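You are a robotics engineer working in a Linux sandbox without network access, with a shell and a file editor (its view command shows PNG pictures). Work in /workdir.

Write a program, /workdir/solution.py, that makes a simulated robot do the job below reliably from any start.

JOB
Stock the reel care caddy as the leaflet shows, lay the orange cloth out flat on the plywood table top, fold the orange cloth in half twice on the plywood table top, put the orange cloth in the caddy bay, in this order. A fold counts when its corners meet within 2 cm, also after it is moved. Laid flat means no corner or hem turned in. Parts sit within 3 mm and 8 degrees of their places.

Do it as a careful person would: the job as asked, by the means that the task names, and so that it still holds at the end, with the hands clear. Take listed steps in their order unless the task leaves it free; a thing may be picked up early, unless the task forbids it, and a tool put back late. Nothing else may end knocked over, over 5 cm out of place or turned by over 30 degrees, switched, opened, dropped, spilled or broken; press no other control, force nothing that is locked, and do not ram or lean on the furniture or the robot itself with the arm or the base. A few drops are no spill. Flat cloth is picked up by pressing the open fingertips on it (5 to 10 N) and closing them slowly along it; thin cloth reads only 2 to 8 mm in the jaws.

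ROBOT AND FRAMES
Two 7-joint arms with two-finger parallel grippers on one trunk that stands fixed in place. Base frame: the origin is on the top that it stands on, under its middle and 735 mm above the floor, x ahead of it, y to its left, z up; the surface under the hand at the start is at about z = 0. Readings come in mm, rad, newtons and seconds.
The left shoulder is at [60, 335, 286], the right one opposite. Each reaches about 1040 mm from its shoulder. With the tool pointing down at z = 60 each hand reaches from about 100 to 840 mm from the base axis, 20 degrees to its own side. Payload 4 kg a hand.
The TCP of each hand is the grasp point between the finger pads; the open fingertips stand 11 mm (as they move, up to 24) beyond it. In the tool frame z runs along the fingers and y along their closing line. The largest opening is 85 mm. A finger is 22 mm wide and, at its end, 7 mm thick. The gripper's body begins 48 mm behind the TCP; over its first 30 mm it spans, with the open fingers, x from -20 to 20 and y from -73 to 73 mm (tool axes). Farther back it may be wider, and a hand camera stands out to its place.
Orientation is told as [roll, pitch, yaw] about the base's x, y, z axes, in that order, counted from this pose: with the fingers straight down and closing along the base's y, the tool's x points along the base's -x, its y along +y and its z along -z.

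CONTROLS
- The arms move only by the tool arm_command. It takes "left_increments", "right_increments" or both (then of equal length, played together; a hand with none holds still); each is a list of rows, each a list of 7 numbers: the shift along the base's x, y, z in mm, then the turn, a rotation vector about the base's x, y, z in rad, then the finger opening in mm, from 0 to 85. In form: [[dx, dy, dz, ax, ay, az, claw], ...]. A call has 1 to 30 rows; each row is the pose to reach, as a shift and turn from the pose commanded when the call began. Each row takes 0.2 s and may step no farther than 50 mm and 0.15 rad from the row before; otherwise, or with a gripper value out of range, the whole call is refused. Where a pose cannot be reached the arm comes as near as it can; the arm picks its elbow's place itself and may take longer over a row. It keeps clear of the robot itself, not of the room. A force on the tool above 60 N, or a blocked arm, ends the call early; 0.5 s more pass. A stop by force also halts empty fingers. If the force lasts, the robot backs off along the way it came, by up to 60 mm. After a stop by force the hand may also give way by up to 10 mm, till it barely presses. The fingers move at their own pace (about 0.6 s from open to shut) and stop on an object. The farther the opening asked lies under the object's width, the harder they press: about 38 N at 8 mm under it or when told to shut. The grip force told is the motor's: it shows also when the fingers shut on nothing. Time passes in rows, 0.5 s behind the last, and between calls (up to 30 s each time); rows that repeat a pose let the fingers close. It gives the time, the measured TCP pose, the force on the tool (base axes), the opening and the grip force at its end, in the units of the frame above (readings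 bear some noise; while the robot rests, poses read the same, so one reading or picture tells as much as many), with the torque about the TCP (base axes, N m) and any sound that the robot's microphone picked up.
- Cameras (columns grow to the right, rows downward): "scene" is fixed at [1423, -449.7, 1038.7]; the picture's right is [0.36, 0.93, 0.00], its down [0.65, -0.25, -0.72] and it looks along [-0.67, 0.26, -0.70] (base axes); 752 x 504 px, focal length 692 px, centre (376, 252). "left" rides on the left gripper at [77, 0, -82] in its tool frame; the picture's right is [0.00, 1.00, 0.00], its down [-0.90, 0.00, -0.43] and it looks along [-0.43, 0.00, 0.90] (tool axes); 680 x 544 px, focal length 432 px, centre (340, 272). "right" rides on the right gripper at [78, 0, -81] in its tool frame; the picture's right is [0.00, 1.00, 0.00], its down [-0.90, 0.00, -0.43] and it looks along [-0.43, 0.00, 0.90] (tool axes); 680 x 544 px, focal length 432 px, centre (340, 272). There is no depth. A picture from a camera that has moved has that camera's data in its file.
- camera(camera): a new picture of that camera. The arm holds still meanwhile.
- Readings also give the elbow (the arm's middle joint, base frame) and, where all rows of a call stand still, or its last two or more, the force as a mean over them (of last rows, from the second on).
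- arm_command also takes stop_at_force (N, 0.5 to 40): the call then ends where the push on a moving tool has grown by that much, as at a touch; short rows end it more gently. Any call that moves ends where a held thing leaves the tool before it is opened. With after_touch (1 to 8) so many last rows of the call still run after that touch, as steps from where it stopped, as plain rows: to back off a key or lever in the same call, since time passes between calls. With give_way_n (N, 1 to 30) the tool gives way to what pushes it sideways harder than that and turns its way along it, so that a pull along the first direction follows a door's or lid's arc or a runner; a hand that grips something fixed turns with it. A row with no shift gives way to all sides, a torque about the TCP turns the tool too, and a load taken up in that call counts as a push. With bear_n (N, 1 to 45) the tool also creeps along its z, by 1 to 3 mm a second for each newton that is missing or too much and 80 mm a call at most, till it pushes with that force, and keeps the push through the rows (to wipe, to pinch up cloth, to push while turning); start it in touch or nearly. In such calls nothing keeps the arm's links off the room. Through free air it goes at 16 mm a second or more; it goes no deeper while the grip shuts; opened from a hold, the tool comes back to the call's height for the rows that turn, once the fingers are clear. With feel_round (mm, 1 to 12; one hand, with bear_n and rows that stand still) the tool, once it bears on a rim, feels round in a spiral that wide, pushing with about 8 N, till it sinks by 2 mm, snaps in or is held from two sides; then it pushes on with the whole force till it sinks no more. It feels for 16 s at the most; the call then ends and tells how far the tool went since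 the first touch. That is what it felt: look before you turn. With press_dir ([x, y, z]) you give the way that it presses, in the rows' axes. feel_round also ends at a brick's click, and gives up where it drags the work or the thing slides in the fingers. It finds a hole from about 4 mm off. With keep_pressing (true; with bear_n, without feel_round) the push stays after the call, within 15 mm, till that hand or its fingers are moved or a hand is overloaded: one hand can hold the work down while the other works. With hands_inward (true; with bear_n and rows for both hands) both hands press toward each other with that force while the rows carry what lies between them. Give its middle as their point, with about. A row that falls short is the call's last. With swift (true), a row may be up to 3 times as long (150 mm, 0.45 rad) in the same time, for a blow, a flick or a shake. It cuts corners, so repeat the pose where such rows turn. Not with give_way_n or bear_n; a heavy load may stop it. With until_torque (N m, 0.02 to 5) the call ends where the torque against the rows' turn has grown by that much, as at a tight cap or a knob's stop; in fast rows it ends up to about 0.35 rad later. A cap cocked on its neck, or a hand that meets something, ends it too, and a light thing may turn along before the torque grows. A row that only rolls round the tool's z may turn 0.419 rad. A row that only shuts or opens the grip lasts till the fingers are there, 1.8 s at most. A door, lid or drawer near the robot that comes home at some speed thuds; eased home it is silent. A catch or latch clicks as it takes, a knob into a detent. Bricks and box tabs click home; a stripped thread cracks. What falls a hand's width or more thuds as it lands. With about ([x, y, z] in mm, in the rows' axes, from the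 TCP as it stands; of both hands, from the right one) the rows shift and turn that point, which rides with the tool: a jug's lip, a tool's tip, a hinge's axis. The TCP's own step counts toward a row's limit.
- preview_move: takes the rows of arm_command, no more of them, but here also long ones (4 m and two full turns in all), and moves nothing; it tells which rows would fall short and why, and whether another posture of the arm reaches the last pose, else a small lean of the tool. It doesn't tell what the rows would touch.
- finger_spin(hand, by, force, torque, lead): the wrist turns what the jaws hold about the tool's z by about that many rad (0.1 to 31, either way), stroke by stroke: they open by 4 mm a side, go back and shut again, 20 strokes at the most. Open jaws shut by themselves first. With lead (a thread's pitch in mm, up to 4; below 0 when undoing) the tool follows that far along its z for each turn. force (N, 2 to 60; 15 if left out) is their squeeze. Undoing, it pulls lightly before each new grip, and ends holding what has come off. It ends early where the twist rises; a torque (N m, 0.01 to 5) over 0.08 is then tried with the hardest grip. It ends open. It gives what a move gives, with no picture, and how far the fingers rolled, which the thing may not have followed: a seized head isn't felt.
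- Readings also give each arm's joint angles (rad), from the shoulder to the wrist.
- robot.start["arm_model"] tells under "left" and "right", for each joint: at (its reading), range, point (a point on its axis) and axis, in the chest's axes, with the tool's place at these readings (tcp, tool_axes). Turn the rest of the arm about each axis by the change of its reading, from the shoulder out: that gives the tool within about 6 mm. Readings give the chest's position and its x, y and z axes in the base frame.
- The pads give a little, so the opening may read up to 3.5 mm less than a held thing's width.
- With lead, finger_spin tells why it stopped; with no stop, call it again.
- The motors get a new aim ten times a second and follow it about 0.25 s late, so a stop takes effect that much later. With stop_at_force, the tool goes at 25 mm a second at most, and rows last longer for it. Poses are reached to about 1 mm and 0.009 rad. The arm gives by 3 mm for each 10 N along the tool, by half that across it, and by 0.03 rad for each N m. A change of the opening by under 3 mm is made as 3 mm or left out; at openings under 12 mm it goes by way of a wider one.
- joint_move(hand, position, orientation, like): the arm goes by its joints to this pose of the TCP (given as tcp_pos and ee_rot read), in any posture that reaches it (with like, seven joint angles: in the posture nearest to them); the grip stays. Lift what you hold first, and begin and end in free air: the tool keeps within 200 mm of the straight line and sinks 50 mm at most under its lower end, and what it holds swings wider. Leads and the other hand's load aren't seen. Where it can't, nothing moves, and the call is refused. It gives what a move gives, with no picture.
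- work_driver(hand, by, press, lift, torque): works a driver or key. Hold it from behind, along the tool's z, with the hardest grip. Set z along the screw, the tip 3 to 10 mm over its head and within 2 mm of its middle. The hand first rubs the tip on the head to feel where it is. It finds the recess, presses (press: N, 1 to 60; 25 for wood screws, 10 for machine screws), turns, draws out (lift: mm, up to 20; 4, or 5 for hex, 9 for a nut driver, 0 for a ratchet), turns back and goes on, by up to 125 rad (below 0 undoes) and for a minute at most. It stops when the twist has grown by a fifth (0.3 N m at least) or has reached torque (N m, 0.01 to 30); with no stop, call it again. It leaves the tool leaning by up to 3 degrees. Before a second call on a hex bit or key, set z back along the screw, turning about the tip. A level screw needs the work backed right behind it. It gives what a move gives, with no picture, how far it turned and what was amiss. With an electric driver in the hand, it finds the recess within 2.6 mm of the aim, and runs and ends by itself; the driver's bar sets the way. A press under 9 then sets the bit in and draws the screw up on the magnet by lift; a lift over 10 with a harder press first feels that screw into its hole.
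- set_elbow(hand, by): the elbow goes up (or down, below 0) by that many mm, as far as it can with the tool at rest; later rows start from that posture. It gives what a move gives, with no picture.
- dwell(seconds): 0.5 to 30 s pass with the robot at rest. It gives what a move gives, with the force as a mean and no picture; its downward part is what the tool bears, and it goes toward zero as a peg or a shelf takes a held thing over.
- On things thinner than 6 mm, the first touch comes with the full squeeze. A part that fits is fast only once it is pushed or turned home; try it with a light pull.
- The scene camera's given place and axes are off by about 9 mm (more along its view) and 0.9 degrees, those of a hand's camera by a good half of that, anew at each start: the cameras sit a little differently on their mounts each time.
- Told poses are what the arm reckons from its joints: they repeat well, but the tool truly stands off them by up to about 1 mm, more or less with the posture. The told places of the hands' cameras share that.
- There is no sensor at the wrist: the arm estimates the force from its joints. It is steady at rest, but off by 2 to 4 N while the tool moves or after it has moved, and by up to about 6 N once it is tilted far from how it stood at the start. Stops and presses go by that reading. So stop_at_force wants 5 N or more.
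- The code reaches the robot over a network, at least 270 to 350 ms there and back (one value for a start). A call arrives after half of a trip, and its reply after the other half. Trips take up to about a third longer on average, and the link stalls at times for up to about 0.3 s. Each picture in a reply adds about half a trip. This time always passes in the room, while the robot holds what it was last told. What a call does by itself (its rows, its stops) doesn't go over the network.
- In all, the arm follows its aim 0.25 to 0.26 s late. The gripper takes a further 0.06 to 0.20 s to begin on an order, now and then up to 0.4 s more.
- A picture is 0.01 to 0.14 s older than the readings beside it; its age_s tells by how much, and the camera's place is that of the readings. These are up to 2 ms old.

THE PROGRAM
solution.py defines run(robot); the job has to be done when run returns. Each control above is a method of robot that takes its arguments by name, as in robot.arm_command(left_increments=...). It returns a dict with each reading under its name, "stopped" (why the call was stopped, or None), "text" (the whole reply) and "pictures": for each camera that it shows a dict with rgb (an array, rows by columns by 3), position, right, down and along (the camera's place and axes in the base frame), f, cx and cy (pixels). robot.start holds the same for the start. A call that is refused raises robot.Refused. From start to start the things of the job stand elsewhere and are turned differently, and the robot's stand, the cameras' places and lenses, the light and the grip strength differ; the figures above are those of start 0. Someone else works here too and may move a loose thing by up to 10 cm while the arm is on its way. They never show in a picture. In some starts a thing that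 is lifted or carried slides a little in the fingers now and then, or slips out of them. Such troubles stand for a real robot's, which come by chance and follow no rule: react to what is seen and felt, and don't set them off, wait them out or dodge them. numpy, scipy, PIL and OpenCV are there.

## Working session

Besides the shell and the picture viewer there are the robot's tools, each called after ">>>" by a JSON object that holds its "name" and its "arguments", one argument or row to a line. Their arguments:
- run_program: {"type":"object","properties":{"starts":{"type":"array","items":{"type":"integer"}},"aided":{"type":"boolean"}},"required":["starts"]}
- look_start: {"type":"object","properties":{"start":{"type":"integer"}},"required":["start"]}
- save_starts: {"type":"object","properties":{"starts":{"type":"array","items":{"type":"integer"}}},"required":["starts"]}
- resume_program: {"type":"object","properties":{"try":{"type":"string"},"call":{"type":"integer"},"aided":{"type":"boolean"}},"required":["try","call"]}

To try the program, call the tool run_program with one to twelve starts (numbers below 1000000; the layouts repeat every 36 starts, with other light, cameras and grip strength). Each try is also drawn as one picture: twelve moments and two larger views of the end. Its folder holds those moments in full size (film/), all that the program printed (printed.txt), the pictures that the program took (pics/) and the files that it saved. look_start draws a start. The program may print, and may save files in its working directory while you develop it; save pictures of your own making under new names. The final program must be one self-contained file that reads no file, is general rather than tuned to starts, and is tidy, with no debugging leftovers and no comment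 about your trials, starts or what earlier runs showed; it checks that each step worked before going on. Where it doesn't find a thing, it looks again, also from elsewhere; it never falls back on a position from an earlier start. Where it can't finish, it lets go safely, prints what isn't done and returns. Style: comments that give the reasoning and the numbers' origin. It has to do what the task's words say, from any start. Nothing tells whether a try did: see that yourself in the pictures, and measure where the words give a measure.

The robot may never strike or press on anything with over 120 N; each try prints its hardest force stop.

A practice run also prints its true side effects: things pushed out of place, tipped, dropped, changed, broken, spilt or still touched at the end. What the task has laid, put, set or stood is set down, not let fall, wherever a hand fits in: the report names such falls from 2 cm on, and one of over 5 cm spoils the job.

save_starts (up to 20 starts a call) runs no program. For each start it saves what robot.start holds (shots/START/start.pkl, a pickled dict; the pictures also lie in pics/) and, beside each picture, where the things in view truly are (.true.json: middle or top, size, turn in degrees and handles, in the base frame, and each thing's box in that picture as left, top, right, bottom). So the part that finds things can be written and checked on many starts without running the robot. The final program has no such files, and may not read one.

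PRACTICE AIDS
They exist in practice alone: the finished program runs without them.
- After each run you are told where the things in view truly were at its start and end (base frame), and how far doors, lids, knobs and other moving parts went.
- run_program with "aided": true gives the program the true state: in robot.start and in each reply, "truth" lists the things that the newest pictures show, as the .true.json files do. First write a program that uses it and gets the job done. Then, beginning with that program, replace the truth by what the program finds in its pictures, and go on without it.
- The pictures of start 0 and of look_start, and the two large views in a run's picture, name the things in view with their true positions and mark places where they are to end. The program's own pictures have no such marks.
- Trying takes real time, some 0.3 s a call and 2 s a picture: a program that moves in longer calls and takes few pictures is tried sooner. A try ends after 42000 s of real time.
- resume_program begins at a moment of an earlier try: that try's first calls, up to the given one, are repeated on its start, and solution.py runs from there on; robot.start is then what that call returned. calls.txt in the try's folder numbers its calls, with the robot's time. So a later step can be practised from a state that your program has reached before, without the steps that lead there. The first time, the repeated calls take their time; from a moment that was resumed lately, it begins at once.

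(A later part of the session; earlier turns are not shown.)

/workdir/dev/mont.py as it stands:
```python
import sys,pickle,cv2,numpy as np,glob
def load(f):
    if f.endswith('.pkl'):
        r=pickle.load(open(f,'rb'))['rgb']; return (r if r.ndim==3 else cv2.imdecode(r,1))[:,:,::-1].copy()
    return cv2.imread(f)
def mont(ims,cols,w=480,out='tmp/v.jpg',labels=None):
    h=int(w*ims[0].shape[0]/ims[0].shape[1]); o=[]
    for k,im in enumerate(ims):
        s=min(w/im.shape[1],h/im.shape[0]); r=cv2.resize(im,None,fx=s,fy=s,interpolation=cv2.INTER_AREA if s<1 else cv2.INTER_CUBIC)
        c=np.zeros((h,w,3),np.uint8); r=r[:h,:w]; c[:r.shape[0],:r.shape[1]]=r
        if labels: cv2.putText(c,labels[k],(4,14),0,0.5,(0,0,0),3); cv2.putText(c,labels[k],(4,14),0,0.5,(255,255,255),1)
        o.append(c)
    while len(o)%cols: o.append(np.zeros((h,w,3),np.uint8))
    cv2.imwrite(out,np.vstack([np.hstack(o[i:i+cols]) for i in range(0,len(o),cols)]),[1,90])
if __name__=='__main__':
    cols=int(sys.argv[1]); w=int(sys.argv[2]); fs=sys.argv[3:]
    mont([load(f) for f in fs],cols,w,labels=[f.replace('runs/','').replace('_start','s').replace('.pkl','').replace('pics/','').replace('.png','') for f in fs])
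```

```bash
cd /workdir; cat src/60_stock.py; cat dev/dry2.py dev/evs.py
```

```text
# ---------------------------------------------------------------------------- stocking

SURE = 0.33             # likeness: a container in plain view gives over 0.4, other things under 0.3
GRIP_HEIGHT = 48.0      # TCP over the foot: the fingertips clear the rack, the palm the caps
HOVER = 80.0            # over the grip: the fingertips pass over all caps
SLIP = 27.0             # a carried foot keeps this far over things: it may slide 20 mm in the fingers

Grip = namedtuple("Grip", "merit room pose")


def hole_of(part, caddy, z=HOLE_Z):
    return to_base(caddy, (HOLE_U[part.hole], HOLE_V, z))


def in_its_hole(view, maps, part, caddy):
    """Whether the picture shows the container upright and fully down in its own hole."""
    rim = hole_of(part, caddy, RACK_Z)
    down = sharpen(view, maps, sunk(part, RACK_Z - HOLE_Z), rim, UP)
    on_top = sharpen(view, maps, part, rim, UP)
    return down.score > max(0.28, on_top.score) and dist(down.foot, rim) < 3.5


def finger_balls(pose):
    """The two fingers and their links as centres and radii."""
    balls = np.array([[0, side * (pose[6] / 2 + out), z, r] for side in (-1, 1) for out, z, r in
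                      ((4, 14, 8), (5, 0, 10), (8, -15, 12), (20, -35, 17))])
    return pose[:3] + balls[:, :3] @ axes_of(pose).T, balls[:, 3]


def in_tool(pose, sighting):
    """The sighting in the tool frame, once the pads have centred the container between them."""
    R = axes_of(pose)
    return Sighting((sighting.foot - pose[:3]) @ R * [1, 0, 1],
                    unit(sighting.axis @ R * [1, 0, 1]), sighting.score)


def upright(held, foot, facing, opening):
    """The pose that has the held container upright with its foot there."""
    pose = pose_at(foot, facing, toward(facing) * np.arctan2(held.axis[0], -held.axis[2]), opening)
    return changed(pose, by=-axes_of(pose) @ held.foot)


class Stocking:
    """Stands the containers in their holes, one after the other."""

    def __init__(self, rig, bench):
        self.rig, self.bench = rig, bench
        self.seen = {}        # by hole: the last sighting of each container that is still out
        self.seated = set()
        self.refuted = []     # (hole, foot) of sightings that a close look didn't bear out

    def hand_for(self, *points):
        """The arm on the bay's side works clear of the leaflet; it is taken if it reaches."""
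        def strain(hand):
            spans = [dist(p[:2], SHOULDER[hand][:2]) for p in points]
            behind = from_base(self.bench.frame(), SHOULDER[hand])[1] > 0
            return max(0, max(spans) - 690, SHORTEST + 15 - min(spans)) + behind

        return min(HANDS, key=strain)

    def look(self, hand):
        view = self.rig.look(hand)
        return view, paint_maps(view, self.bench.white[hand])

    def missing(self):
        return [part for part in PARTS if part.hole not in self.seated | set(self.seen)]

    def known(self):
        return {hole: Sighting(hole_of(PARTS[hole], self.bench.frame()), UP, 1.0)
                for hole in self.seated} | self.seen

    def gap(self, part, centres, radii):
        """How far these balls keep off the other containers, each taken as a chain of balls."""
        balls = [[0, 0, -1000, 0]]
        for hole, (foot, axis, _) in self.known().items():
            r, height = PARTS[hole].radius, height_of(PARTS[hole])
            if hole != part.hole:
                balls += [[*(foot + axis * s), r] for s in np.linspace(r / 2, height - r / 2, 9)]
        balls = np.array(balls)
        return (np.linalg.norm(centres[:, None] - balls[:, :3], axis=2)
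                - balls[:, 3] - radii[:, None]).min()

    def spot_all(self, hand, centre):
        """Note where one new picture shows the containers that are missing."""
        view, maps = self.look(hand)
        self.bench.follow_caddy(hand, view)
        caddy = self.bench.caddy[hand]
        rests = places(caddy, centre, 200, 3.0)
        rests = rests[np.where(rests[:, 2] > 0, True, self.bench.room_at(rests) > 10)]
        for hole, sighting in self.known().items():
            blank_out(view, maps, PARTS[hole], sighting)
        # The black and the white one come last: the others' caps and labels look like them.
        for part in sorted(self.missing(), key=lambda p: p.bands[0][2] in ("black", "white")):
            here = rests
            for foot in (foot for hole, foot in self.refuted if hole == part.hole):
                here = here[np.linalg.norm(here - foot, axis=1) > 25]
            sighting = find_standing(view, maps, part, here)
            if sighting.score < 0.45:
                if in_its_hole(view, maps, part, caddy):
                    self.seated.add(part.hole)
                    continue
                sighting = max(sighting, find_lying(view, maps, part, here), key=lambda s: s.score)
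            if sighting.score > SURE:
                self.seen[part.hole] = sighting
                blank_out(view, maps, part, sighting)

    def search(self):
        """Look at the bay from several sides, then round the caddy, till all containers show."""
        self.seen = {}
        for u, v in ((0, -26), (0, 90), (0, -230), (240, 0), (-240, 0)):
            spot = to_base(self.bench.frame(), (u, v, 0))
            hand = self.hand_for(spot)
            park(self.rig, self.bench, other(hand))
            for turned in (-1.1, 1.1, 0, -1.9, 1.9):
                # From 70 mm beyond the spot the camera looks back at it and sees things' sides.
                beyond = 70 * toward(heading(outward(hand, spot)) + turned)
                pose = above(hand, at(spot + beyond, 290), turned)
                if can_take(hand, pose) and self.bench.clearance(hand, pose) > 20:
                    travel(self.rig, self.bench, hand, pose)
                    self.spot_all(hand, spot)
                if not self.missing():
                    return
        self.refuted = []

    def top_grips(self, hand, part, foot):
        """Grips from above; closing across the rack's line is best, as so it goes in the hole."""
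        along = self.bench.caddy[hand][2]
        for angle in np.radians(np.arange(-90, 91, 15)):
            pose = reaching(hand, pose_at(foot + UP * GRIP_HEIGHT, along + angle,
                                          opening=2 * part.radius + 23))
            if can_take(hand, pose):
                room = min(self.gap(part, *finger_balls(pose)),
                           self.bench.clearance(hand, pose) + 10, 6)
                yield Grip(room - abs(angle), room, pose)

    def side_grips(self, hand, part, sighting):
        """Grips across a fallen container, with the fingers leaning toward its foot."""
        caddy, (foot, axis, _) = self.bench.caddy[hand], sighting
        along, body = unit(at(axis, 0)), [z for z, r, _ in part.bands if r == part.radius][-1]
        across = np.cross(UP, along)
        for lean, back, s, aside in itertools.product(
                np.radians([45, 35, 25, 15]), (0, np.pi), (min(body - 10, 42), 26), (0, -7, 7)):
            point = foot + axis * s
            pose = pose_at(point + across * aside, heading(along) + back, -along * lean,
                           2 * part.radius + 21)
            pose[:3] -= 10 * axes_of(pose)[:, 2]
            # The shut fingertips stay 2 mm off whatever lies under them.
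            tips = [point + across * (aside + side * (part.radius + out))
                    for side in (-1, 1) for out in (12, 18)]
            lowest = floor_under(caddy, np.array(tips)).max() + 2
            raised = max(0, lowest + tip_drop(changed(pose, opening=2 * part.radius)) - pose[2])
            pose[2] += raised
            if can_take(hand, pose) and lowest < point[2] + part.radius / 3:
                balls = [np.concatenate(pair) for pair in
                         zip(finger_balls(pose), (b[1:] for b in arm_balls(hand, pose)))]
                # Once the container is upright, the hand must still be over the table.
                headroom = ((balls[0] - foot) @ axis - balls[1])[:-4].min()
                room = min(self.gap(part, *balls), self.bench.clearance(hand, pose) + 22, headroom, 8)
                yield Grip(room + 4 * lean - 0.2 * raised - 0.1 * abs(aside) + 0.05 * s, room, pose)

    def best_grip(self, hand, part, sighting):
        grips = (self.top_grips(hand, part, sighting.foot) if sighting.axis[2] == 1
                 else self.side_grips(hand, part, sighting))
        return max(grips, key=lambda grip: grip.merit, default=Grip(-np.inf, -np.inf, None))

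    def close_on(self, hand, part):
        rig, width = self.rig, 2 * part.radius
        # 5 mm under its width presses with about 20 N: enough, and no harm to a thin tube.
        rig.go(hand, *(changed(rig.pose(hand), opening=width + d) for d in (5, -5)))
        return self.holds(hand, part)

    def holds(self, hand, part):
        return (self.rig.read[hand + "_grip_force"] > 8
                and abs(self.rig.width(hand) - 2 * part.radius) < 4)

    def let_go(self, hand, part):
        rig = self.rig
        here = changed(rig.pose(hand), opening=max(rig.opening[hand], 2 * part.radius + 13))
        rig.go(hand, here)
        back = here[:3] - axes_of(here)[:, 2] * HOVER   # out along the fingers
        rig.go(hand, reaching(hand, pose_at(back, here[3], here[4:6], here[6])))

    def look_at_grip(self, hand, part, held):
        view, maps = self.look(hand)
        return view, find_in_grip(view, maps, part, self.rig.pose(hand), held)

    def stand_at(self, hand, part, held, foot, facing):
        """Carry what is held over the caps to that place, set it down upright and let go."""
        rig, opening = self.rig, self.rig.opening[hand]
        high = upright(held, at(foot, TALLEST + SLIP), facing, opening)
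        rig.go(hand, changed(rig.pose(hand), z=max(high[2], 190)), high, step=25)
        if self.holds(hand, part):
            held = self.look_at_grip(hand, part, held)[1]
            rig.go(hand, upright(held, foot + 20 * UP, facing, opening), step=25)
            rig.feel_down(hand, upright(held, foot - 6 * UP, facing, opening), 6)
        self.let_go(hand, part)

    def take(self, hand, part):
        """Grip the standing container; gives its sighting in the tool frame, or None."""
        rig, foot = self.rig, self.seen[part.hole].foot
        grip = self.best_grip(hand, part, self.seen[part.hole]).pose
        # Someone may move it at any time: look from above, and again from between the fingers.
        # From 20 mm aside the camera sees enough of even the squat jar's side.
        hover = changed(grip, opening=WIDE, by=UP * HOVER + 20 * toward(grip[3]))
        travel(rig, self.bench, hand, reaching(hand, hover))
        sighting = find_standing(*self.look(hand), part, places(self.bench.caddy[hand], foot, 21, 2))
        if sighting.score < SURE:
            self.refuted.append((part.hole, foot))
            return None
        self.seen[part.hole], grip = sighting, changed(grip, by=sighting.foot - foot)
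        rig.go(hand, reaching(hand, changed(grip, by=UP * HOVER)))
        if rig.feel_down(hand, grip, 8):
            sighting = sharpen(*self.look(hand), part, sighting.foot, UP)
            # The palm hides the cap now, so the likeness is lower.
            if sighting.score > 0.2 and self.close_on(hand, part):
                return in_tool(rig.pose(hand), sighting)
        self.let_go(hand, part)
        return None

    def low_way(self, part, start):
        """A way for the foot, just over the rack, between the others to its hole; or None."""
        caddy = self.bench.frame()
        across = toward(caddy[2] + np.pi / 2) * (part.radius + 4)
        outline = np.array([UP * -10, UP * 20, UP * 45 + across, UP * 45 - across])
        radii = np.array([part.radius, part.radius, 13, 13])

        def room(way):
            points = np.concatenate([np.linspace(a, b, 16) for a, b in zip(way, way[1:])])
            return self.gap(part, (points[:, None] + outline).reshape(-1, 3), np.tile(radii, 48))

        # Over to a lane that runs along the rack, down that lane, and square to the hole.
        end = HOLE_U[part.hole]
        ways = [np.vstack([start, to_base(caddy, [[u, v, z], [end, v, z], [end, HOLE_V, z]])])
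                for u, v, z in grid((0, 20), (130, 70), 10, start[2]).reshape(-1, 3)]
        best = max(ways, key=lambda way: min(room(way), 8) - 0.01 * sum(map(dist, way, way[1:])))
        return best if room(best) > 3 else None

    def carry(self, hand, part, held):
        """Bring the container over its hole."""
        rig, caddy, grip = self.rig, self.bench.caddy[hand], self.rig.pose(hand)
        start, end, way = self.seen[part.hole].foot, hole_of(part, caddy, RACK_Z + SLIP), None
        # Carried low it has little way to fall; otherwise it goes over all the caps.
        if abs(wrap(caddy[2] - grip[3])) < 0.1 and not self.missing() and start[2] == BAY_Z:
            way = self.low_way(part, at(start, end[2]))
        if way is not None:
            rig.go(hand, *(upright(held, p, caddy[2], grip[6]) for p in way), stop_at_force=10)
        if way is None or dist(rig.pose(hand)[:3], upright(held, end, caddy[2], 0)[:3]) > 5:
            high = upright(held, at(end, TALLEST + SLIP), caddy[2], grip[6])
            if self.holds(hand, part):
                rig.go(hand, changed(rig.pose(hand), z=high[2]), high,
                       upright(held, end, caddy[2], grip[6]), step=25)

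    def insert(self, hand, part, held):
        """Lower the container into its hole and let go; gives None then, else how it is held."""
        rig, opening = self.rig, self.rig.opening[hand]
        for attempt in range(3):
            if not self.holds(hand, part):
                break
            # It may have slid on the way, and the caddy stands loose: look at both.
            view, held = self.look_at_grip(hand, part, held)
            if not self.bench.check_caddy(hand, view):
                rig.go(hand, reaching(hand, changed(rig.pose(hand), z=270)), step=25)
                if not self.bench.follow_caddy(hand, rig.look(hand), 0.24):
                    break
                caddy = self.bench.caddy[hand]
                rig.go(hand, *(upright(held, hole_of(part, caddy, z + SLIP), caddy[2], opening)
                               for z in (TALLEST, RACK_Z)), step=25)
                continue
            caddy = self.bench.caddy[hand]
            over, down = (upright(held, hole_of(part, caddy, z), caddy[2], opening)
                          for z in (RACK_Z + 5, HOLE_Z - 8))
            rig.go(hand, changed(over, z=max(over[2], rig.pose(hand)[2])))
            rig.go(hand, over, down, stop_at_force=6)
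            if attempt and rig.pose(hand)[2] > down[2] + 14 and self.holds(hand, part):
                rig.go(hand, rig.pose(hand), bear_n=8, feel_round=3)
                rig.go(hand, changed(rig.pose(hand), z=down[2]), stop_at_force=6)
            if rig.pose(hand)[2] < down[2] + 14:   # on the rim it would be 28 mm short
                self.let_go(hand, part)
                return None
            rig.go(hand, changed(rig.pose(hand), z=over[2] + 8))
        return held

    def seat(self, hand, part):
        rig, bench, held = self.rig, self.bench, self.take(hand, part)
        if held is None:
            return
        self.refuted, facing = [], rig.pose(hand)[3]
        self.carry(hand, part, held)
        held = self.insert(hand, part, held)
        if held is None:
            rig.go(hand, changed(rig.pose(hand), opening=WIDE, by=15 * toward(bench.caddy[hand][2])))
            view, maps = self.look(hand)
            if bench.check_caddy(hand, view) and in_its_hole(view, maps, part, bench.caddy[hand]):
                self.seated.add(part.hole)
        elif self.holds(hand, part):
            self.stand_at(hand, part, held, self.seen[part.hole].foot, facing)   # to start afresh
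        else:
            self.let_go(hand, part)

    def stand_up(self, hand, part):
        """Pick up a fallen container, turn it upright and stand it on the free table top; gives
        its sighting there."""
        rig, bench, sighting, looks = self.rig, self.bench, self.seen[part.hole], []
        middle = sighting.foot + sighting.axis * height_of(part) / 2
        for turned in (-1.2, 1.2):
            beyond = 10 * toward(heading(outward(hand, middle)) + turned)
            travel(rig, bench, hand, above(hand, at(middle + beyond, 150), turned))
            looks.append(self.look(hand))
        sighting = fit_freely(looks, part, sighting)
        grip = self.best_grip(hand, part, sighting).pose
        if sighting.score < 0.28 or grip is None:
            self.refuted.append((part.hole, self.seen[part.hole].foot))
            return None
        travel(rig, bench, hand, reaching(hand, changed(grip, z=TALLEST + 50)))
        if not rig.feel_down(hand, grip, 7):
            rig.go(hand, changed(rig.pose(hand), by=3 * UP))
        if not self.close_on(hand, part):
            self.let_go(hand, part)
            return None
        self.refuted, grip, options = [], rig.pose(hand), []
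        held = in_tool(grip, sighting)
        for foot, facing in itertools.product(places(bench.frame(), bench.frame(), 280, 40),
                                              np.radians(np.arange(0, 360, 30))):
            if (bench.room_at(foot) > 60 and 350 < dist(foot[:2], SHOULDER[hand][:2]) < 660
                    and abs(from_base(bench.frame(), foot)[0]) < 220):   # short of the cloth
                pose = upright(held, foot, facing, grip[6])
                if all(can_take(hand, changed(pose, by=UP * up)) for up in (0, 140)):
                    room = min(bench.clearance(hand, pose, TALLEST),
                               self.gap(part, *arm_balls(hand, pose)), 30)
                    options.append((room - 0.02 * dist(foot, middle)
                                    - 3 * abs(wrap(facing - grip[3])), foot, facing))
        if not options:
            self.let_go(hand, part)
            return None
        _, foot, facing = max(options, key=lambda option: option[0])
        self.stand_at(hand, part, held, foot, facing)
        return Sighting(foot, UP, 1.0)

    def stock(self):
        """Go on till all containers stand in their holes."""
        for _ in range(4 * len(PARTS)):
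            if self.missing():
                self.search()
            jobs = [(self.hand_for(sighting.foot, hole_of(PARTS[hole], self.bench.frame())),
                     PARTS[hole], sighting) for hole, sighting in sorted(self.seen.items())]
            # In the leaflet's order, except that one which is hemmed in waits for the others.
            rooms = [min(self.best_grip(*job).room, 0) for job in jobs]
            if not jobs:
                break
            hand, part, sighting = jobs[np.argmax(rooms)]
            if max(rooms) < -15:   # more likely a mirage, such as its picture on the leaflet
                self.refuted.append((part.hole, self.seen.pop(part.hole).foot))
                continue
            park(self.rig, self.bench, other(hand))
            self.seen[part.hole] = (self.seat if sighting.axis[2] == 1 else self.stand_up)(hand, part)
            self.seen = {hole: sighting for hole, sighting in self.seen.items() if sighting}
        left = [part.name for part in PARTS if part.hole not in self.seated]
        if left:
            raise Trouble("not in the caddy's holes: " + ", ".join(left))


"""dry2.py start...: the cloth pipeline against a mock robot and a kinematic cloth"""
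exec(open('/workdir/dev/mock.py').read())
exec(open('/workdir/dev/maps.py').read().split('\n',1)[1])
exec(open('/workdir/src/90_run.py').read())
_rep=Mock.rep
def rep(s):
    r=_rep(s)
    for h in HANDS: r[h+'_elbow']=[0,0,900]; r[h+'_joint angles']=[0]*7; r[h+'_gripper_width']=max(s.w[h],4.5)
    return r
Mock.rep=rep
G={}
def draw(q,c): poly(G['b'],G['im'],q,c,1)
def timed(owner,name):
    f=owner[name] if isinstance(owner,dict) else getattr(owner,name)
    def g(*a,**k):
        t=time.process_time(); c=G['m'].clock; r=f(*a,**k); print('  %s cpu %.1f sim %.0f'%(name,time.process_time()-t,G['m'].clock-c), '-> None' if r is None and name[0]!='_' else ''); return r
    owner.__setitem__(name,g) if isinstance(owner,dict) else setattr(owner,name,g)
def view_of_(self,spot,height,short=0.2):
    hand=nearer_hand(spot)
    for height in range(height,601,40):
        pose=overlook(hand,spot,height,short)
        if pose is not None and self.bench.clearance(hand,pose)>15 and self.alone(hand,pose): return None
    print('!! no view of',spot)
Handling.view_of=view_of_
def look(self,height=560):
    ol=polygon(np.array([at(p,2) for p in G['q']])); self.spot=ol.centre; self.view_of(self.spot,height); return ol
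Handling.look=look
_ti=Outline.turned_in
def ti(self):
    r=_ti(self)
    if r==[] and G['spreads']<int(os.environ.get('N',1)): return [(self.quad()[0],unit(self.centre-self.quad()[0]),14)]
    return r
Outline.turned_in=ti
rng=np.random.default_rng(int(os.environ.get('SEED',0)))
def jitter(q,mm,rad): c=q.mean(0); return (q-c)@turn(rng.normal(0,rad)).T+c+at(rng.normal(0,mm,2),0)
_lay=Spreading.lay
def lay(self,hold,way,lane):
    _lay(self,hold,way,lane); G['spreads']+=1; q=laid_quad(lane,SPREAD)
    if self.flipped: q[:2]+=lane.trail*45
    G['q']=jitter(q,6,0.04); draw(G['q'],(0,140,255)); print('  laid',lane,self.flipped, 'leans',[p[4:6] for p in hold.poses(*way[-1]).values()])
Spreading.lay=lay
_fp=fold_plan
def fold_plan(*a):
    G['plan']=r=_fp(*a); return r
_pinch=Handling.pinch
def pinch(self,poses,kind=Hold):
    r=_pinch(self,poses,kind); print('  pinch',list(poses.values()))
    if kind is RidgeHold: lane=G['plan'][1]; G['q']=jitter(laid_quad(lane,FOLD),3,0.02); draw(G['q'],(0,160,0)); print('  fold lane',lane)
    return r
Handling.pinch=pinch
_slide=Handling.slide
def slide(self,jobs):
    r=_slide(self,jobs)
    if r: G['q']=jitter(r[0],2.5,0.03); draw(G['q'],(255,0,255)); print('  slid to',r[0].mean(0),'turn %.2f'%r[1])
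    return r
Handling.slide=slide
_sp=slide_plan
def slide_plan(b,jobs):
    r=_sp(b,jobs)
    if r: cv2.polylines(G['im'],[np.array([px(b,p[:3]) for p in r[1]])],False,(255,0,255),1); print('  slide',r[0],len(r[1]),'lean %.2f'%max(np.hypot(*p[4:6]) for p in r[1]))
    return r
_bf=Folding.by_the_faces
def bf(self,quads,then,th):
    r=_bf(self,quads,then,th); q=G['q']
    if r:
        G['q']=rectangle(q[:2].mean(0)+axis_of(q)*SIDE/2,axis_of(q),SIDE/2,SIDE/2) if then is folding_over else to_base(self.bench.frame(),rectangle(at(BAY_MIDDLE-[77,0],0),toward(0),155,155)); draw(G['q'],(255,0,0))
    return r
Folding.by_the_faces=bf
_te=Folding.to_the_edge
def te(self,*a):
    r=_te(self,*a)
    if r: print('  clamp',r[1],'take',r[2][-1],'end',r[3][-1],'loose',self.loose); cv2.polylines(G['im'],[np.array([px(self.bench,p[:3]) for p in r[2]+r[3]+r[4]])],False,(0,0,0),1)
    return r
Folding.to_the_edge=te
_mv=Rig.move
def mv(self,ways,*a,**k):
    for h,w in ways.items():
        for q in w:
            if not can_take(h,q) and os.environ.get('V'): print('!! cannot take',h,q,sys._getframe(1).f_code.co_name,sys._getframe(2).f_code.co_name)
    return _mv(self,ways,*a,**k)
Rig.move=mv
for o,n in ((Folding,'__init__'),(Spreading,'spread_plans'),(Spreading,'drag'),(Spreading,'tidy'),(Folding,'first_fold'),(Folding,'second_fold'),(Folding,'stow'),(globals(),'fold_places'),(globals(),'fold_plan'),(globals(),'edge_places')): timed(o,n)
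PATIENCE=900; ims=[]
for s in sys.argv[1:]:
    d='runs/009_start'+s; mount,b=state_of(d); b.edge=None; print('==',s,b.frame())
    b.edge=to_base(b.frame(),(200,-400,0)),toward(b.frame()[2]+np.pi/2)
    G.update(spreads=0,b=b,im=canvas(b),m=Mock()); rig=Rig(G['m'])
    t=[x for x in pic_of(sorted(glob.glob(d+'/c*.pkl'))[-1])['truth'] if x['name']=='orange cloth']
    c=to_base(b.frame(),(370,-60,0)); G['q']=jitter(rectangle(c-toward(0)*110,toward(0),220,270),30,1.0); draw(G['q'],(80,80,80))
    steps=list(STEPS)
    try: put_cloth_away(rig,b,steps)
    except Trouble as e: print('TROUBLE',e)
    print('steps left',steps,'clock %.0f'%G['m'].clock,'calls',G['m'].n); ims.append(G['im'])
show(ims)
import sys,json,glob,numpy as np
def gaps(o): o=np.array(o); D=np.linalg.norm(o[:,None]-o,axis=2); return sorted(int(D[i,j]) for i in range(4) for j in range(i))
def show(d):
    print('==',d[14:]); line=[]
    for l in open(d+'/log.txt'):
        s=None
        if l.startswith('EV '):
            e=json.loads(l[3:]); k=e['kind']; s='%d#%d %s'%(e['t'],e['n'],k); o=e.get('own')
            if k=='look':
                s='#%d %.2f'%(e['n'],e['open'] if o else e['area'])
                if '-v' in sys.argv and o: o=np.array(o); s+=' a%.2f %s z%s'%(e['area'],[int(np.linalg.norm(o[i]-o[i-1])) for i in range(4)],o[:,2].astype(int).tolist())
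            elif k=='tidied': s+=' %s'%e['says']+(' %s z%s'%(gaps(o)[:4],np.array(o)[:,2].astype(int).tolist()) if o else '')
            elif k=='folded': s+=' %s ex%s'%(e['ok'],np.round(e['excess']).astype(int).tolist())+(' GAPS%s'%gaps(o)[:2 if e['L']>200 else 6] if o else '')
            elif k=='landed': s+=' w%s'%e['w']+(' gaps%s'%gaps(o)[:2] if o else '')
            elif k=='stowed': s+=' %s'%e['ok']
            elif 'ok' in e: s+=' %s'%e['ok']
        elif l.startswith('NOTE'): s=l.rstrip().replace('array','').replace('np.float64','').replace('  ',' ')[5:190] if '-v' in sys.argv else (l.split()[1] if l.split()[1] in('spread','sweep','slid','drag','slip','clamped') else None)
        elif 'Trouble' in l[:25] or 'Error' in l[:25] or 'REFUSED' in l or ('STOP' in l and 'changed by as much as was asked;' not in l) or 'TXT' in l: s='!!'+(l.split()[0]+' '+l[max(l.find('STOP'),l.find('TXT')):] if l.startswith('  #') and 'REFUSED' not in l else l).strip()[:150]
        if s: line.append(s)
    print(('\n' if '-v' in sys.argv else ' | ').join(line))
for a in sys.argv[1:]:
    if a[0]!='-':
        for d in sorted(glob.glob('/workdir/runs/'+a),key=lambda d:int(d.split('start')[-1])): show(d)
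```

```bash
cd /workdir; python3 dev/evs.py '051_start*' | cut -c1-2600 | sed -e 's/!![^|]*|//g'
```

```text
== 051_start0
72#31 surveyed |     460#193 stockfail | #196 0.29 | 469#196 tidied False [93, 104, 167, 167] z[7, 1, 10, 1] | spread | #211 0.53 | 521#211 tidied False [83, 201, 259, 268] z[6, 4, 1, 1] | spread | #226 0.84 | 570#226 tidied False [161, 281, 284, 311] z[2, 6, 1, 3] | spread | #241 0.96 | 617#241 tidied True [297, 306, 308, 311] z[1, 6, 1, 1] | 655#251 landed w[2.4, 2.1] gaps[4, 13] | 664#255 landed w[2.4, 2.1] gaps[3, 19] | #262 0.50 | 683#262 folded True ex[2, 2, 3, 1, -1] GAPS[3, 19] | 683#262 fold1 True | slid | #269 0.51 | slid | #276 0.49 | clamped | #286 0.25 | 743#286 folded True ex[5, -2, 3, 9, -1] GAPS[2, 3, 9, 10, 10, 12] | 743#286 fold2 True | slid | #296 0.26 | #303 0.26 | slid | #310 0.26 | #317 0.26 | 817#317 stowed False | #319 0.26 | 820#319 tidied False [3, 3, 10, 12] z[-1, -4, 10, 8] | spread |    #330 0.26 | 863#330 tidied False [6, 7, 14, 17] z[-1, -7, 11, 9] | spread | #346 0.36 | 917#346 tidied False [13, 110, 150, 163] z[2, 9, 5, 6] | spread |   #361 0.36 | 972#361 tidied False [90, 103, 178, 227] z[3, 5, 2, 1] | spread |    #379 0.53 | 1028#379 tidied False [114, 154, 223, 233] z[17, 10, 2, 9] | 1028#379 timeup
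== 051_start2
72#31 surveyed |  304#139 stocked | #141 0.25 | 308#141 tidied False [70, 94, 130, 139] z[17, 1, 1, 1] | spread |  #161 0.48 | 372#161 tidied False [129, 169, 209, 224] z[3, 1, 1, 10] | spread | #176 0.67 | 420#176 tidied False [127, 175, 263, 278] z[20, 1, 1, 10] | spread | #191 0.84 | 464#191 tidied False [229, 256, 299, 310] z[3, 3, 1, 6] | spread | #208 0.97 | 513#208 tidied True [299, 302, 309, 311] z[15, 10, 1, 2] | 546#217 landed w[2.3, 2.3] gaps[3, 15] | 556#221 landed w[2.3, 2.3] gaps[3, 16] | #226 0.51 | 567#226 folded True ex[2, -3, 4, 3, 1] GAPS[4, 16] | 567#226 fold1 True | slid | #234 0.50 | slid | #241 0.50 | clamped | #251 0.26 | 631#251 folded True ex[6, 5, 4, 2, -3] GAPS[2, 5, 5, 14, 14, 16] | 631#251 fold2 True | slid | #261 0.26 | clamped | #274 0.26 | 699#274 folded True ex[6, -1, 1, 2, -1] GAPS[2, 6, 8, 14, 14, 19] | 699#274 stowed True | 699#274 done
== 051_start3
73#31 surveyed |  369#168 stocked | #170 0.24 | 373#170 tidied False [59, 85, 124, 137] z[8, 1, 1, 1] | spread |            #194 0.27 | 435#194 tidied False [88, 100, 120, 142] z[17, 2, 1, 1] | spread | #204 0.27 | 466#204 tidied False [79, 114, 122, 141] z[4, 3, 1, 1] | spread |  #225 0.51 | 534#225 tidied False [106, 189, 223, 231] z[1, 10, 1, 3] | spread |   #247 0.96 | sweep | #253 0.97 | 622#253 tidied False [291, 294, 295, 305] z[4, 1, 1, 1] | spread | slip | #272 0.80 | 679#272 tidied False [20
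== 051_start9
72#31 surveyed | 296#133 stocked | #135 0.28 | 300#135 tidied False [34, 86, 115, 159] z[12, 4, 3, 1] | spread |  #151 0.43 | 358#151 tidied False [105, 187, 208, 211] z[12, 3, 1, 1] | spread |    #170 0.40 | 426#170 tidied False [68, 189, 202, 207] z[32, 2, 1, 1] | spread |  #188 0.43 | 484#188 tidied False [109, 121, 139, 158] z[1, 3, 1, 1] | spread | #203 0.87 | 529#203 tidied False [258, 263, 267, 300] z[2, 29, 1, 1] | spread | #218 0.82 | 573#218 tidied False [231, 257, 260, 294] z[1, 30, 1, 1] | spread | #233 0.91 | 621#233 tidied False [252, 256, 278, 293] z[17, 3, 1, 1] | spread | slip | #248 0.93 | 667#248 tidied False [229, 249, 288, 296] z[1, 7, 5, 13] | spread | #263 0.88 | 713#263 tidied False [227, 276, 276, 300] z[1, 1, 1, 12] | spread | #278 0.92 | 759#278 tidied False [252, 269, 296, 302] z[5, 1, 2, 12] | spread | #293 0.95 | sweep | sweep | #303 0.97 | 836#303 tidied False [271, 294, 300, 307] z[1, 1, 1, 10] | spread | slip | #317 0.78 | 878#317 tidied False [229, 238, 277, 300] z[13, 1, 5, 1] | spread | #332 0.98 | 922#332 tidied True [294, 304, 309, 311] z[9, 26, 9, 1] | 954#341 landed w[2.4, 2.4] gaps[6, 28] | 963#345 landed w[2.4, 2.4] gaps[6, 25] | #349 0.51 | 975#349 folded True ex[3, 1, 8, 3, -1] GAPS[6, 24] | 975#349 fold1 True | slid | #360 0.50 | slid | #367 0.50 | clamped | #378 0.26 | 1046#378 folded True ex[6, 1, 3, 5, -2] GAPS[4, 12, 13, 18, 21, 22] | 1046#378 fold2 True | slid | #388 0.27 | clamped | #401 0.26 | 1114#401 folded True ex[6, -9, 4, 0, -2] GAPS[12, 17, 18, 20, 20, 21] | 1114#401 stowed True | 1114#401 done
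== 051_start10
74#31 surveyed | 319#141 stocked | #145 0.24 | 328#145 tidied False [83, 97, 149, 153] z[10, 2, 8, 1] | spread |  #166 0.73 | 390#166 tidied False [202, 255, 301, 307] z[11, 6, 1, 1] | spread | #182 0.95 | 441#182 tidied False [256, 298, 310, 311] z[1, 1, 1, 1] | spread | #198 0.96 | 491#198 tidied True [286, 298, 304, 312] z[1, 3, 1, 1] | slid | #205 0.95 | 541#214 landed w[2.0, 2.4] gaps[4, 6] | 552#218 landed w[2.0, 2.4] gaps[2, 3] | #225 0.51 | 570#225 folded True ex[-1, 1, 9, -3, -4] GAPS[3, 4] | 570#225 fold1 True | slid | #234 0.51 | slid | #241 0.51 | slid | #248 0.50 | clamped | #258 0.26 | 651#258 folded True ex[7, 8, 6, -1, -3] GAPS[1, 2, 3, 3, 3, 4] | 651#258 fold2 True | slid | #269 0.27 | clamped | #282 0.26 | 724#282 folded True ex[8, -3, 6, 7, -1] GAPS[2, 3, 7, 8, 9, 9] | 724#282 stowed True | 724#282 done
== 051_start13
73#31 surveyed |  311#139 stocked | #141 0.23 | 316#141 tidied False [58, 93, 130, 145] z[6, 2, 1, 1] | spread |   #159 0.29 | 380#159 tidied False [60, 120, 157, 189] z[30, 2, 6, 1] | spread |    #180 0.55 | 440#180 tidied False [84, 182, 207, 212] z[1, 2, 10, 1] | spread | #197 0.45 | 501#197 tidied False [58, 118, 150, 237] z[1, 4, 2, 2] | spread | #214 0.71 | 552#214 tidied False [121, 239, 261, 294] z[1, 1, 28, 1] | spread | #230 0.93 | 601#230 tidied False [264, 266, 295, 307] z[1, 1, 1, 1] | spread | #245 0.87 | 646#245 tidied False [215, 269, 289, 301] z[1, 1, 1, 1] | spread | #260 0.80 | 691#260 tidied False [175, 246, 248, 267] z[1, 1, 1, 1] | spread | #277 0.90 | 743#277 tidied False [162, 262, 298, 316] z[1, 1, 1, 1] | spread | slip | #290 0.70 | 786#290 tidied False [164, 183, 256, 305] z[11, 2, 2, 9] | spread | #306 0.97 | 835#306 tidied True [298, 304, 310, 315] z[1, 6, 3, 8] | 863#315 landed w[2.3, 2.3] gaps[5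, 7] | 873#319 landed w[2.3, 2.3] gaps[6, 6] | #323 0.51 | 884#323 folded True ex[5, 2, 8, 1, 2] GAPS[6, 8] | 884#323 fold1 True | slid | #334 0.51 | slid | #343 0.51 | clamped | #354 0.26 | 963#354 folded True ex[4, 4, 4, 4, -1] GAPS[3, 4, 5, 9, 9, 11] | 963#354 fold2 True | slid | #364 0.27 | #371 0.27 | slid | #378 0.27 | clamped | #389 0.26 | 1060#389 folded True ex[1, -2, 4, 4, -2] GAPS[3, 6, 8, 9, 9, 12] | 1060#389 stowed True | 1060#389 done
== 051_start15
78#34 surveyed | 320#142 stocked | #144 0.30 | 324#144 tidied False [82, 116, 159, 182] z[5, 1, 40, 1] | spread | #160 0.45 | 376#160 tidied False [115, 123, 239, 287] z[1, 1, 8, 4] | spread | #176 0.91 | 427#176 tidied False [237, 297, 304, 307] z[12, 7, 2, 2] | spread | #191 0.97 | 475#191 tidied True [300, 302, 304, 311] z[2, 8, 4, 1] | slid | #198 0.97 | slid | #205 0.97 | 589#214 landed w[2.3, 2.0] gaps[9, 34] | 598#218 landed w[2.3, 2.0] gaps[9, 38] | #223 0.51 | 610#223 folded True ex[2, -1, 3, 2, 2] GAPS[9, 37] | 610#223 fold1 True | slid | #233 0.51 | slid | #242 0.51 | clamped | #252 0.26 | 679#252 folded True ex[6, 1, -1, -4, 0] GAPS[8, 11, 13, 27, 35, 37] | 679#252 fold2 True | slid | #262 0.26 | #269 0.26 | slid | #276 0.26 | #283 0.26 | 755#283 stowed False | #285 0.26 | 758#285 tidied False [12, 13, 17, 25] z[-6, 1, 7, 5] | clamped | drag | #296 0.28 | 793#296 tidied False [16, 67, 255, 267] z[1, 28, 6, 3] | spread | #312 0.45 | 862#312 tidied False [27, 191, 219, 220] z[1, 14, 1, 1] | spread | #330 0.95 | sweep | #336 0.99 | 930#336 tidied False [295, 303, 306, 310] z[3, 1, 9, 4] | spread | slip | #350 0.83 | 972#350 tidied False [212, 218, 275, 297] z[4, 10, 11, 2] | spread | #365 0.97 | sweep | #371 0.97 | 1034#371 tidied True [294, 307, 309, 313] z[2, 11, 1, 1] | slid | #378 0.97 | 1112#387 landed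 w[2.3, 2.3] gaps[7, 7] | 1121#391 landed w[2.3, 2.3] gaps[2, 6] | #396 0.52 | 1133#396 folded True ex[7, 1, 4, 1, 0] GAPS[3, 6] | 1133#396 fold1 True | slid | #406 0.51 | clamped | #416 0.26 | 1185#416 folded True ex[6, 0, 1, 6, 0] GAPS[3, 7, 7, 15, 16, 18] | 1185#416 fold2 True | slid | #427 0.26 | clamped | #438 0.26 | 1252#438 folded False ex[-9, 7, 44, 0, 28] GAPS[5, 11, 11, 16, 20, 23] | 1252#438 stowed False | #440 0.26 | 1256#440 timeup
== 051_start17
71#31 surveyed | 322#147 stocked | #149 0.30 | 327#149 tidied False [91, 104, 169, 175] z[1, 1, 44, 1] | spread | #166 0.52 | 383#166 tidied False [54, 192, 238, 246] z[3, 2, 1, 1] | spread | #181 0.95 | 427#181 tidied True [294, 294, 307, 308] z[8, 7, 1, 1] |  455#190 landed w[2.0, 2.0] gaps[22, 28] | 464#194 landed w[2.0, 2.0] gaps[6, 23] | #199 0.48 | 478#199 folded True ex[1, -17, 3, -1, 2] GAPS[6, 24] | 478#199 fold1 True | slid | #206 0.48 | slid | #213 0.48 | clamped | #224 0.26 | 541#224 folded True ex[0, -2, 11, 6, -2] GAPS[4, 9, 11, 13, 18, 20] | 541#224 fold2 True | slid | #234 0.26 | clamped | #247 0.27 | 614#247 folded True ex[-1, -1, 2, -7, 7] GAPS[5, 9, 13, 20, 26, 28] | 614#247 stowed True | 614#247 done
== 051_start22
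73#31 surveyed |  319#147 stocked | #149 0.26 | 323#149 tidied False [49, 88, 130, 147] z[3, 2, 1, 1] | spread |  #165 0.83 | 375#165 tidied False [264, 265, 268, 310] z[12, 4, 1, 1] | spread | #183 0.50 | 427#183 tidied False [18, 51, 59, 234] z[1, 1, 7, 1] | spread | #198 0.73 | 473#198 tidied False [57, 259, 259, 267] z[1, 1, 3, 1] | spread |  #215 0.73 | 525#215 tidied False [212, 222, 239, 267] z[11, 1, 2, 1] | spread | #226 0.74 | 555#226 tidied False [221, 222, 243, 271] z[9, 1, 2, 1] | spread | #242 0.97 | sweep | #248 0.99 | 619#248 tidied False [294, 299, 306, 310] z[7, 7, 8, 1] | spread | slip | #261 0.84 | 664#261 tidied False [229, 238, 249, 307] z[15, 39, 1, 14] | spread | #276 0.97 | sweep | #278 0.97 | 714#278 tidied False [289, 298, 309, 313] z[1, 1, 1, 13] | spread | slip | #291 0.84 | 762#291 tidied False [208, 213, 258, 301] z[4, 3, 1, 1] | spread | #306 0.86 | 809#306 tidied False [243, 284, 307, 311] z[1, 7, 2, 1] | spread | #322 0.44 | 858#322 tidied False [34, 78, 110, 191] z[1, 1, 1, 7] | spread | #332 0.46 | 884#332 tidied False [32, 88, 110, 189] z[2, 1, 1, 7] | spread | #346 0.65 | 927#346 tidied False [69, 221, 266, 290] z[3, 22, 1, 4] | spread | #362 0.83 | 978#362 tidied False [256, 263, 277, 299] z[16, 6, 1, 10] | spread | #378 0.94 | 1027#378 tidied False [248, 273, 300, 307] z[9, 2, 1, 1] | 1027#378 timeup
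== 051_start24
72#31 surveyed |   315#145 stocked | #147 0.23 | 320#147 tidied False [68, 85, 133, 133] z[8, 1, 1, 1] | spread |  #164 0.43 | 381#164 tidied False [120, 176, 183, 195] z[29, 3, 1, 5] | spread | #181 0.54 | 433#181 tidied False [137, 155, 261, 285] z[18, 1, 3, 1] | spread | #198 0.85 | 480#198 tidied False [244, 271, 276, 291] z[14, 21, 1, 1] | spread | #214 0.87 | 528#214 tidied False [214, 269, 286, 296] z[1, 21, 1, 1] | spread | #229 0.85 | 572#229 tidied False [228, 256, 277, 290] z[1, 21, 2, 1] | spread | slip | #242 0.60 | 623#242 tidied False [142, 176, 202, 206] z[4, 1, 3, 25] | spread | #257 0.84 | 670#257 tidied False [195, 278, 291, 300] z[5, 1, 1, 12] | spread | #273 0.84 | 719#273 tidied False [190, 293, 294, 297] z[16, 1, 1, 31] | spread | #283 0.84 | 747#283 tidied False [199, 280, 297, 307] z[20, 1, 1, 13] | spread | slip | #296 0.80 | 788#296 tidied False [185, 251, 279, 299] z[2, 12, 3, 30] | spread | #311 0.90 | 835#311 tidied False [271, 276, 298, 305] z[1, 11, 1, 4] | spread | #332 0.96 | sweep | #342 0.97 | 911#342 tidied True [302, 302, 304, 305] z[1, 15, 2, 1] | 940#351 landed w[2.5, 2.5] gaps[21, 24] | 950#355 landed w[2.5, 2.5] gaps[11, 24] | #359 0.51 | 963#359 folded True ex[4, 2, 15, 1, 1] GAPS[11, 24] | 963#359 fold1 True | slid | #367 0.51 | slid | #376 0.51 | slid | #385 0.51 | slid | #392 0.51 | clamped | #403 0.26 | 1058#403 folded True ex[4, 5, 1, -1, 2] GAPS[9, 10, 13, 16, 18, 23] | 1058#403 fold2 True | slid | #413 0.26 | clamped | #426 0.27 | 1126#426 folded True ex[10, 1, -1, 4, 3] GAPS[12, 14, 17, 21, 23, 31] | 1126#426 stowed True | 1126#426 done
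== 051_start28
71#31 surveyed |   321#149 stocked | #151 0.22 | 326#151 tidied False [66, 89, 125, 146] z[7, 2, 1, 1] | spread |   #173 0.26 | 394#173 tidied False [61, 146, 149, 152] z[3, 1, 20, 4] | spread | #190 0.39 | 450#190 tidied False [29, 137, 138, 157] z[1, 1, 6, 3] | spread | #207 0.86 | 499#207 tidied False [243, 284, 298, 303] z[1, 1, 29, 27] | spread | #222 0.93 | 547#222 tidied False [282, 289, 290, 299] z[1, 1, 1, 28] | spread | #239 0.94 | 599#239 tidied False [235, 285, 296, 311] z[1, 1, 1, 18] | spread | slip | #252 0.74 | 641#252 tidied False [180, 192, 229, 293] z[1, 3, 2, 1] | spread | #268 0.93 | 689#268 tidied False [289, 289, 301, 314] z[1, 3, 8, 1] | spread | #284 0.91 | 740#284 tidied False [276, 282, 295, 303] z[1, 2, 4, 1] | spread | #299 0.86 | 787#299 tidied False [249, 282, 290, 300] z[1, 11, 1, 1] | spread | slip | #312 0.79 | 831#312 tidied False [187, 213, 234, 308] z[13, 16, 1, 11] | spread | #327 0.95 | 876#327 tidied True [300, 305, 309, 309] z[1, 1, 1, 10] | 902#336 landed w[2.9, 1.9] gaps[12, 31] | 912#340 landed w[2.9, 1.9] gaps[13, 28] | #344 0.48 | 923#344 folded False ex[9, 10, 9, -26, 2] GAPS[12, 25] | 923#344 fold1 False | #346 0.48 | 926#346 tidied False [12, 25, 296, 308] z[4, 1, 1, 1] | spread | #362 0.46 | 973#362 tidied False [21, 32, 275, 292] z[2, 2, 1, 1] | spread | #378 0.94 | sweep | sweep | #390 0.97 | sweep | #398 0.97 | 1072#398 tidied False [278, 286, 299, 303] z[1, 3, 1, 12] | 1072#398 timeup
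== 051_start31
74#31 surveyed | 330#140 stocked | #142 0.26 | 335#142 tidied False [61, 80, 119, 148] z[7, 1, 10, 1] | spread |          #166 0.45 | 408#166 tidied False [133, 171, 221, 280] z[1, 2, 1, 1] | spread | #184 0.42 | 465#184 tidied False [47, 152, 197, 292] z[19, 1, 15, 4] | spread | #203 0.38 | 519#203 tidied False [91, 148, 211, 219] z[2, 7, 17, 1] | spread |    #220 0.41 | 584#220 tidied False [91, 154, 157, 233] z[4, 1, 7, 1] | spread |   #241 0.65 | 672#241 tidied False [169, 188, 231, 297] z[1, 1, 5, 2] | spread | #257 0.98 | sweep | #267 0.98 | 740#267 tidied True [305, 308, 309, 309] z[1, 15, 4, 1] | 769#276 landed w[2.4, 2.4] gaps[7, 20] | 778#280 landed w[2.4, 2.4] gaps[7, 19] | #285 0.52 | 790#285 folded True ex[10, 1, 3, 0, 2] GAPS[7, 19] | 790#285 
```

```bash
cd /workdir; cat dev/rect.py dev/raw.py dev/load.py dev/m1.py | cut -c1-260; ls dev
```

```text
"""rect.py cols size half run:n ...: rectified views about the true cloth middle, with true corners"""
exec(open('/workdir/dev/load.py').read())
cols,size,H=int(sys.argv[1]),int(sys.argv[2]),int(sys.argv[3]); ims=[]
for r in sys.argv[4:]:
    r,_,ns=r.partition(':'); d='runs/'+r
    for n in ns.split(','):
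        v,p,b=view_of(d,int(n)); t=[x for x in p['truth'] if x['name']=='orange cloth'][0]; o=np.array(t['own_corners']); c=t['centre']
        cells=grid(c,(H,H),2*H/size,2)[:size,:size]; im=np.ascontiguousarray(v.sample(v.rgb,v.project(cells))[::-1])
        for k,q in enumerate(o):
            x,y=((q[:2]-cells[0,0,:2])*size/(2*H)).astype(int).tolist(); cv2.circle(im,(x,size-1-y),2,(0,0,255),-1); cv2.putText(im,'%d z%d'%(k,q[2]),(x+5,size-y+(12 if k%2 else -4)),0,0.4,(0,0,255),1)
        cv2.putText(im,'%s #%s %.2f'%(r[9:],n,t['lies_open']),(3,14),0,0.45,(0,0,0),1); ims.append(im)
while len(ims)%cols: ims.append(ims[0]*0)
cv2.imwrite('tmp/v.jpg',np.vstack([np.hstack(ims[k:k+cols]) for k in range(0,len(ims),cols)])[...,::-1],[1,88])
"""raw.py run cols width n...: raw pictures side by side"""
exec(open('/workdir/dev/load.py').read())
d='runs/'+sys.argv[1]; cols,w=int(sys.argv[2]),int(sys.argv[3]); ims=[]
for n in sys.argv[4:]:
    p=pic_of(f'{d}/c{int(n):03d}.pkl'); im=p['rgb']
    if p['cam']=='scene':
        t=[x for x in p['truth'] if x['name']=='orange cloth'][0]; q=np.array(t['centre'])+[0,0,30]-p['position']; u,v=[int(c+p['f']*(q@p[k])/(q@p['along'])) for c,k in((p['cx'],'right'),(p['cy'],'down'))]
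        im=cv2.getRectSubPix(np.ascontiguousarray(im),(225,180),(u,v))
    im=cv2.resize(im,(w,int(w*.8))); cv2.putText(im,n,(3,14),0,0.5,(0,0,0),1); ims.append(im)
while len(ims)%cols: ims.append(ims[0]*0)
cv2.imwrite('tmp/v.jpg',np.vstack([np.hstack(ims[k:k+cols]) for k in range(0,len(ims),cols)])[...,::-1],[1,88])
import glob,pickle,time,os,sys
for f in sorted(glob.glob('/workdir/src/[1-8]*.py')): exec(compile(open(f).read(),f,'exec'))
np.set_printoptions(precision=2,suppress=True,linewidth=190)
def pic_of(path):
    p=pickle.load(open(path,'rb'))
    if p['rgb'].ndim<3: p['rgb']=cv2.imdecode(p['rgb'],1)
    return p
def state_of(d):
    s=pickle.load(open(d+'/state.pkl','rb')); b=Bench(); vars(b).update(s['bench']); return s['mount'],b
def view_of(d,n):
    m,b=state_of(d); p=pic_of(f'{d}/c{n:03d}.pkl'); return View(p,m.get(p['cam'],np.zeros(6))),p,b
sys.path.insert(0,'/workdir/dev')
from mont import mont
def own(): return np.array(PROXY.truth["orange cloth"]["own_corners"])
def peek(tag, trail=None, cam='scene'):
    RIG.note(RIG.robot.camera(camera=cam)); t = PROXY.truth['orange cloth']; o = own(); D = np.linalg.norm(o[:, None] - o, axis=2)
    r = o - o.mean(0)
    if trail is not None: r = r @ np.array([trail, np.cross(UP, trail), UP]).T
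    print('TRUTH #%d %-12s' % (PROXY.n, tag), 'gaps', sorted(int(D[i, j]) for i in range(4) for j in range(i)), 'x', r[:, 0].round().astype(int).tolist(), 'y', r[:, 1].round().astype(int).tolist(), 'z', o[:, 2].astype(int).tolist(), 'at', o.mean(0)[:2].round()
class Rigid:
    def __init__(s, poses):
        s.hands = list(poses); tips = np.array([fingertip(q) for q in poses.values()])
        s.middle, s.heading, s.span = at(tips.mean(0), 0), heading(tips[1] - tips[0]), dist(tips[0, :2], tips[1, :2])
        s.R = [turn(-s.heading) @ axes_of(q) for q in poses.values()]
        s.off = [axes_of(q).T @ (q[:3] - t) for q, t in zip(poses.values(), tips)]
    def poses(s, middle, angle, nod=0.0, opening=0.0, back=0.0):
        """nod > 0: fingers point to the left of the line"""
        out = {}
        for hand, side, R, off in zip(s.hands, (-1, 1), s.R, s.off):
            R = turn(angle) @ cv2.Rodrigues(np.array([nod, 0, 0.]))[0] @ R
            q = pose_of(middle + toward(angle) * side * s.span / 2 + R @ off, R, opening)
            out[hand] = changed(q, z=max(q[2], tip_drop(q) + 3))
        return out
def go_hold(rig, hold, places, step=20):
    st = [hold.poses(*p) for p in places]
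    for s in st: print('   ', {h: (can_take(h, q), round(dist(wrist_of(q), SHOULDER[h]))) for h, q in s.items()}, round(gap_between(s)))
    if rig: rig.move({h: [s[h] for s in st] for h in hold.hands}, step)
def mid_spots(quad, inset=16):
    a, b = at(quad[0] + quad[3], 0) / 2, at(quad[1] + quad[2], 0) / 2; along = unit(b - a)
    return [[Spot(0, p, heading(along) + np.pi / 2)] for p in (a + along * inset, b - along * inset)]
def dev_run(robot):
    global RIG
    rig = RIG = Rig(robot); bench = load_state(rig, '/workdir/runs/033_start6/state.pkl'); save_state(rig, bench); X, Y = np.eye(3)[:2]
    for hand in HANDS: rig.opening[hand] = 85.0 if rig.width(hand) > 80 else 0.0 if rig.width(hand) < 12 else rig.width(hand)
    F = Handling(rig, bench); F.spot = np.array([772., -75, 0]); ol = F.look(); peek('flat')
    quad = hem_first(ol.quad(), Y); pairs = pinch_pairs(bench, mid_spots(quad), 3); print(pairs)
    poses = pairs[0][1]; F.touch_down(poses); F.bear({h: (0, 0 * X) for h in HANDS}, 8, 5); hold = Rigid({h: rig.pose(h) for h in HANDS}); print(hold.middle, hold.heading, hold.span)
    m, h0, h1 = hold.middle, hold.heading, hold.heading + wrap(-np.pi / 2 - hold.heading)
    go_hold(rig, hold, [(at(m, 14), h0)]); peek('pinched')
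    go_hold(rig, hold, [(at(m, 180), h0)]); peek('lifted', Y); peek('lifted', Y, 'left')
    end = np.array([735., -215, 0]); P = lambda s, z, nod: (end + X * s + UP * z, h1, nod)
    go_hold(rig, hold, [(at(m, 180) + Y * -40, (h0 + h1) / 2, 0.2), P(120, 180, 0.5), P(190, 175, 0.8)], 25); rig.wait(0.5); peek('hang', X)
    for k in range(2):
        go_hold(rig, hold, [P(178, 150, 0.8), P(140, 115, 0.75), P(45, 38, 0.75), P(0, 12, 0.8)], 18); peek('landed', X)
        if k == 0: go_hold(rig, hold, [P(45, 50, 0.75), P(140, 140, 0.75), P(190, 175, 0.8)], 25); rig.wait(0.5); peek('hang', X)
    go_hold(rig, hold, [(end + UP * 12, h1, 0.8, 14)] * 2 + [(end - X * 32 + UP * 20, h1, 0.8, 14), (end - X * 32 + UP * 110, h1, 0.6, 14)], 14); peek('released', X)
    F.spot = end + 60 * X; ol = F.look(400); peek('fold1', X); print(ol.excess(SIDE, SIDE / 2), ol.quad())
build.sh
cfeat.py
chain.py
chain2.py
crop.py
cset.py
cshow.py
dry.py
dry2.py
dry3.py
e1.py
e2.py
e3.py
e4.py
evs.py
f1.py
flats.py
hook.py
l1.py
l2.py
l3.py
l4.py
l5.py
l6.py
l7.py
l8.py
l9.py
lab.py
labx.py
laby.py
lays.py
lg.sh
lib0.py
load.py
looks.py
m1.py
maps.py
mkset.py
mock.py
mont.py
raw.py
rect.py
res.sh
seq.py
spreads.py
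t1.py
t10.py
t11.py
t12.py
t13.py
t14.py
t15.py
t16.py
t17.py
t2.py
t20.py
t21.py
t22.py
t23.py
t24.py
t25.py
t26.py
t27.py
t28.py
t29.py
t3.py
t30.py
t31.py
t32.py
t33.py
t34.py
t35.py
t36.py
t37.py
t38.py
t39.py
t4.py
t40.py
t41.py
t42.py
t43.py
t44.py
t45.py
t46.py
t47.py
t5.py
t6.py
t7.py
t8.py
t9.py
tl.sh
vis1.py
x1.py
x2.py
x3.py
x4.py
x5.py
x6.py
x7.py
x8.py
```

```bash
cd /workdir; python3 dev/rect.py 4 480 190 051_start9:332,349 051_start15:205,223 051_start17:181,199 051_start24:342,359 051_start28:327,344 051_start31:267,285
```

```text
(no output)
```

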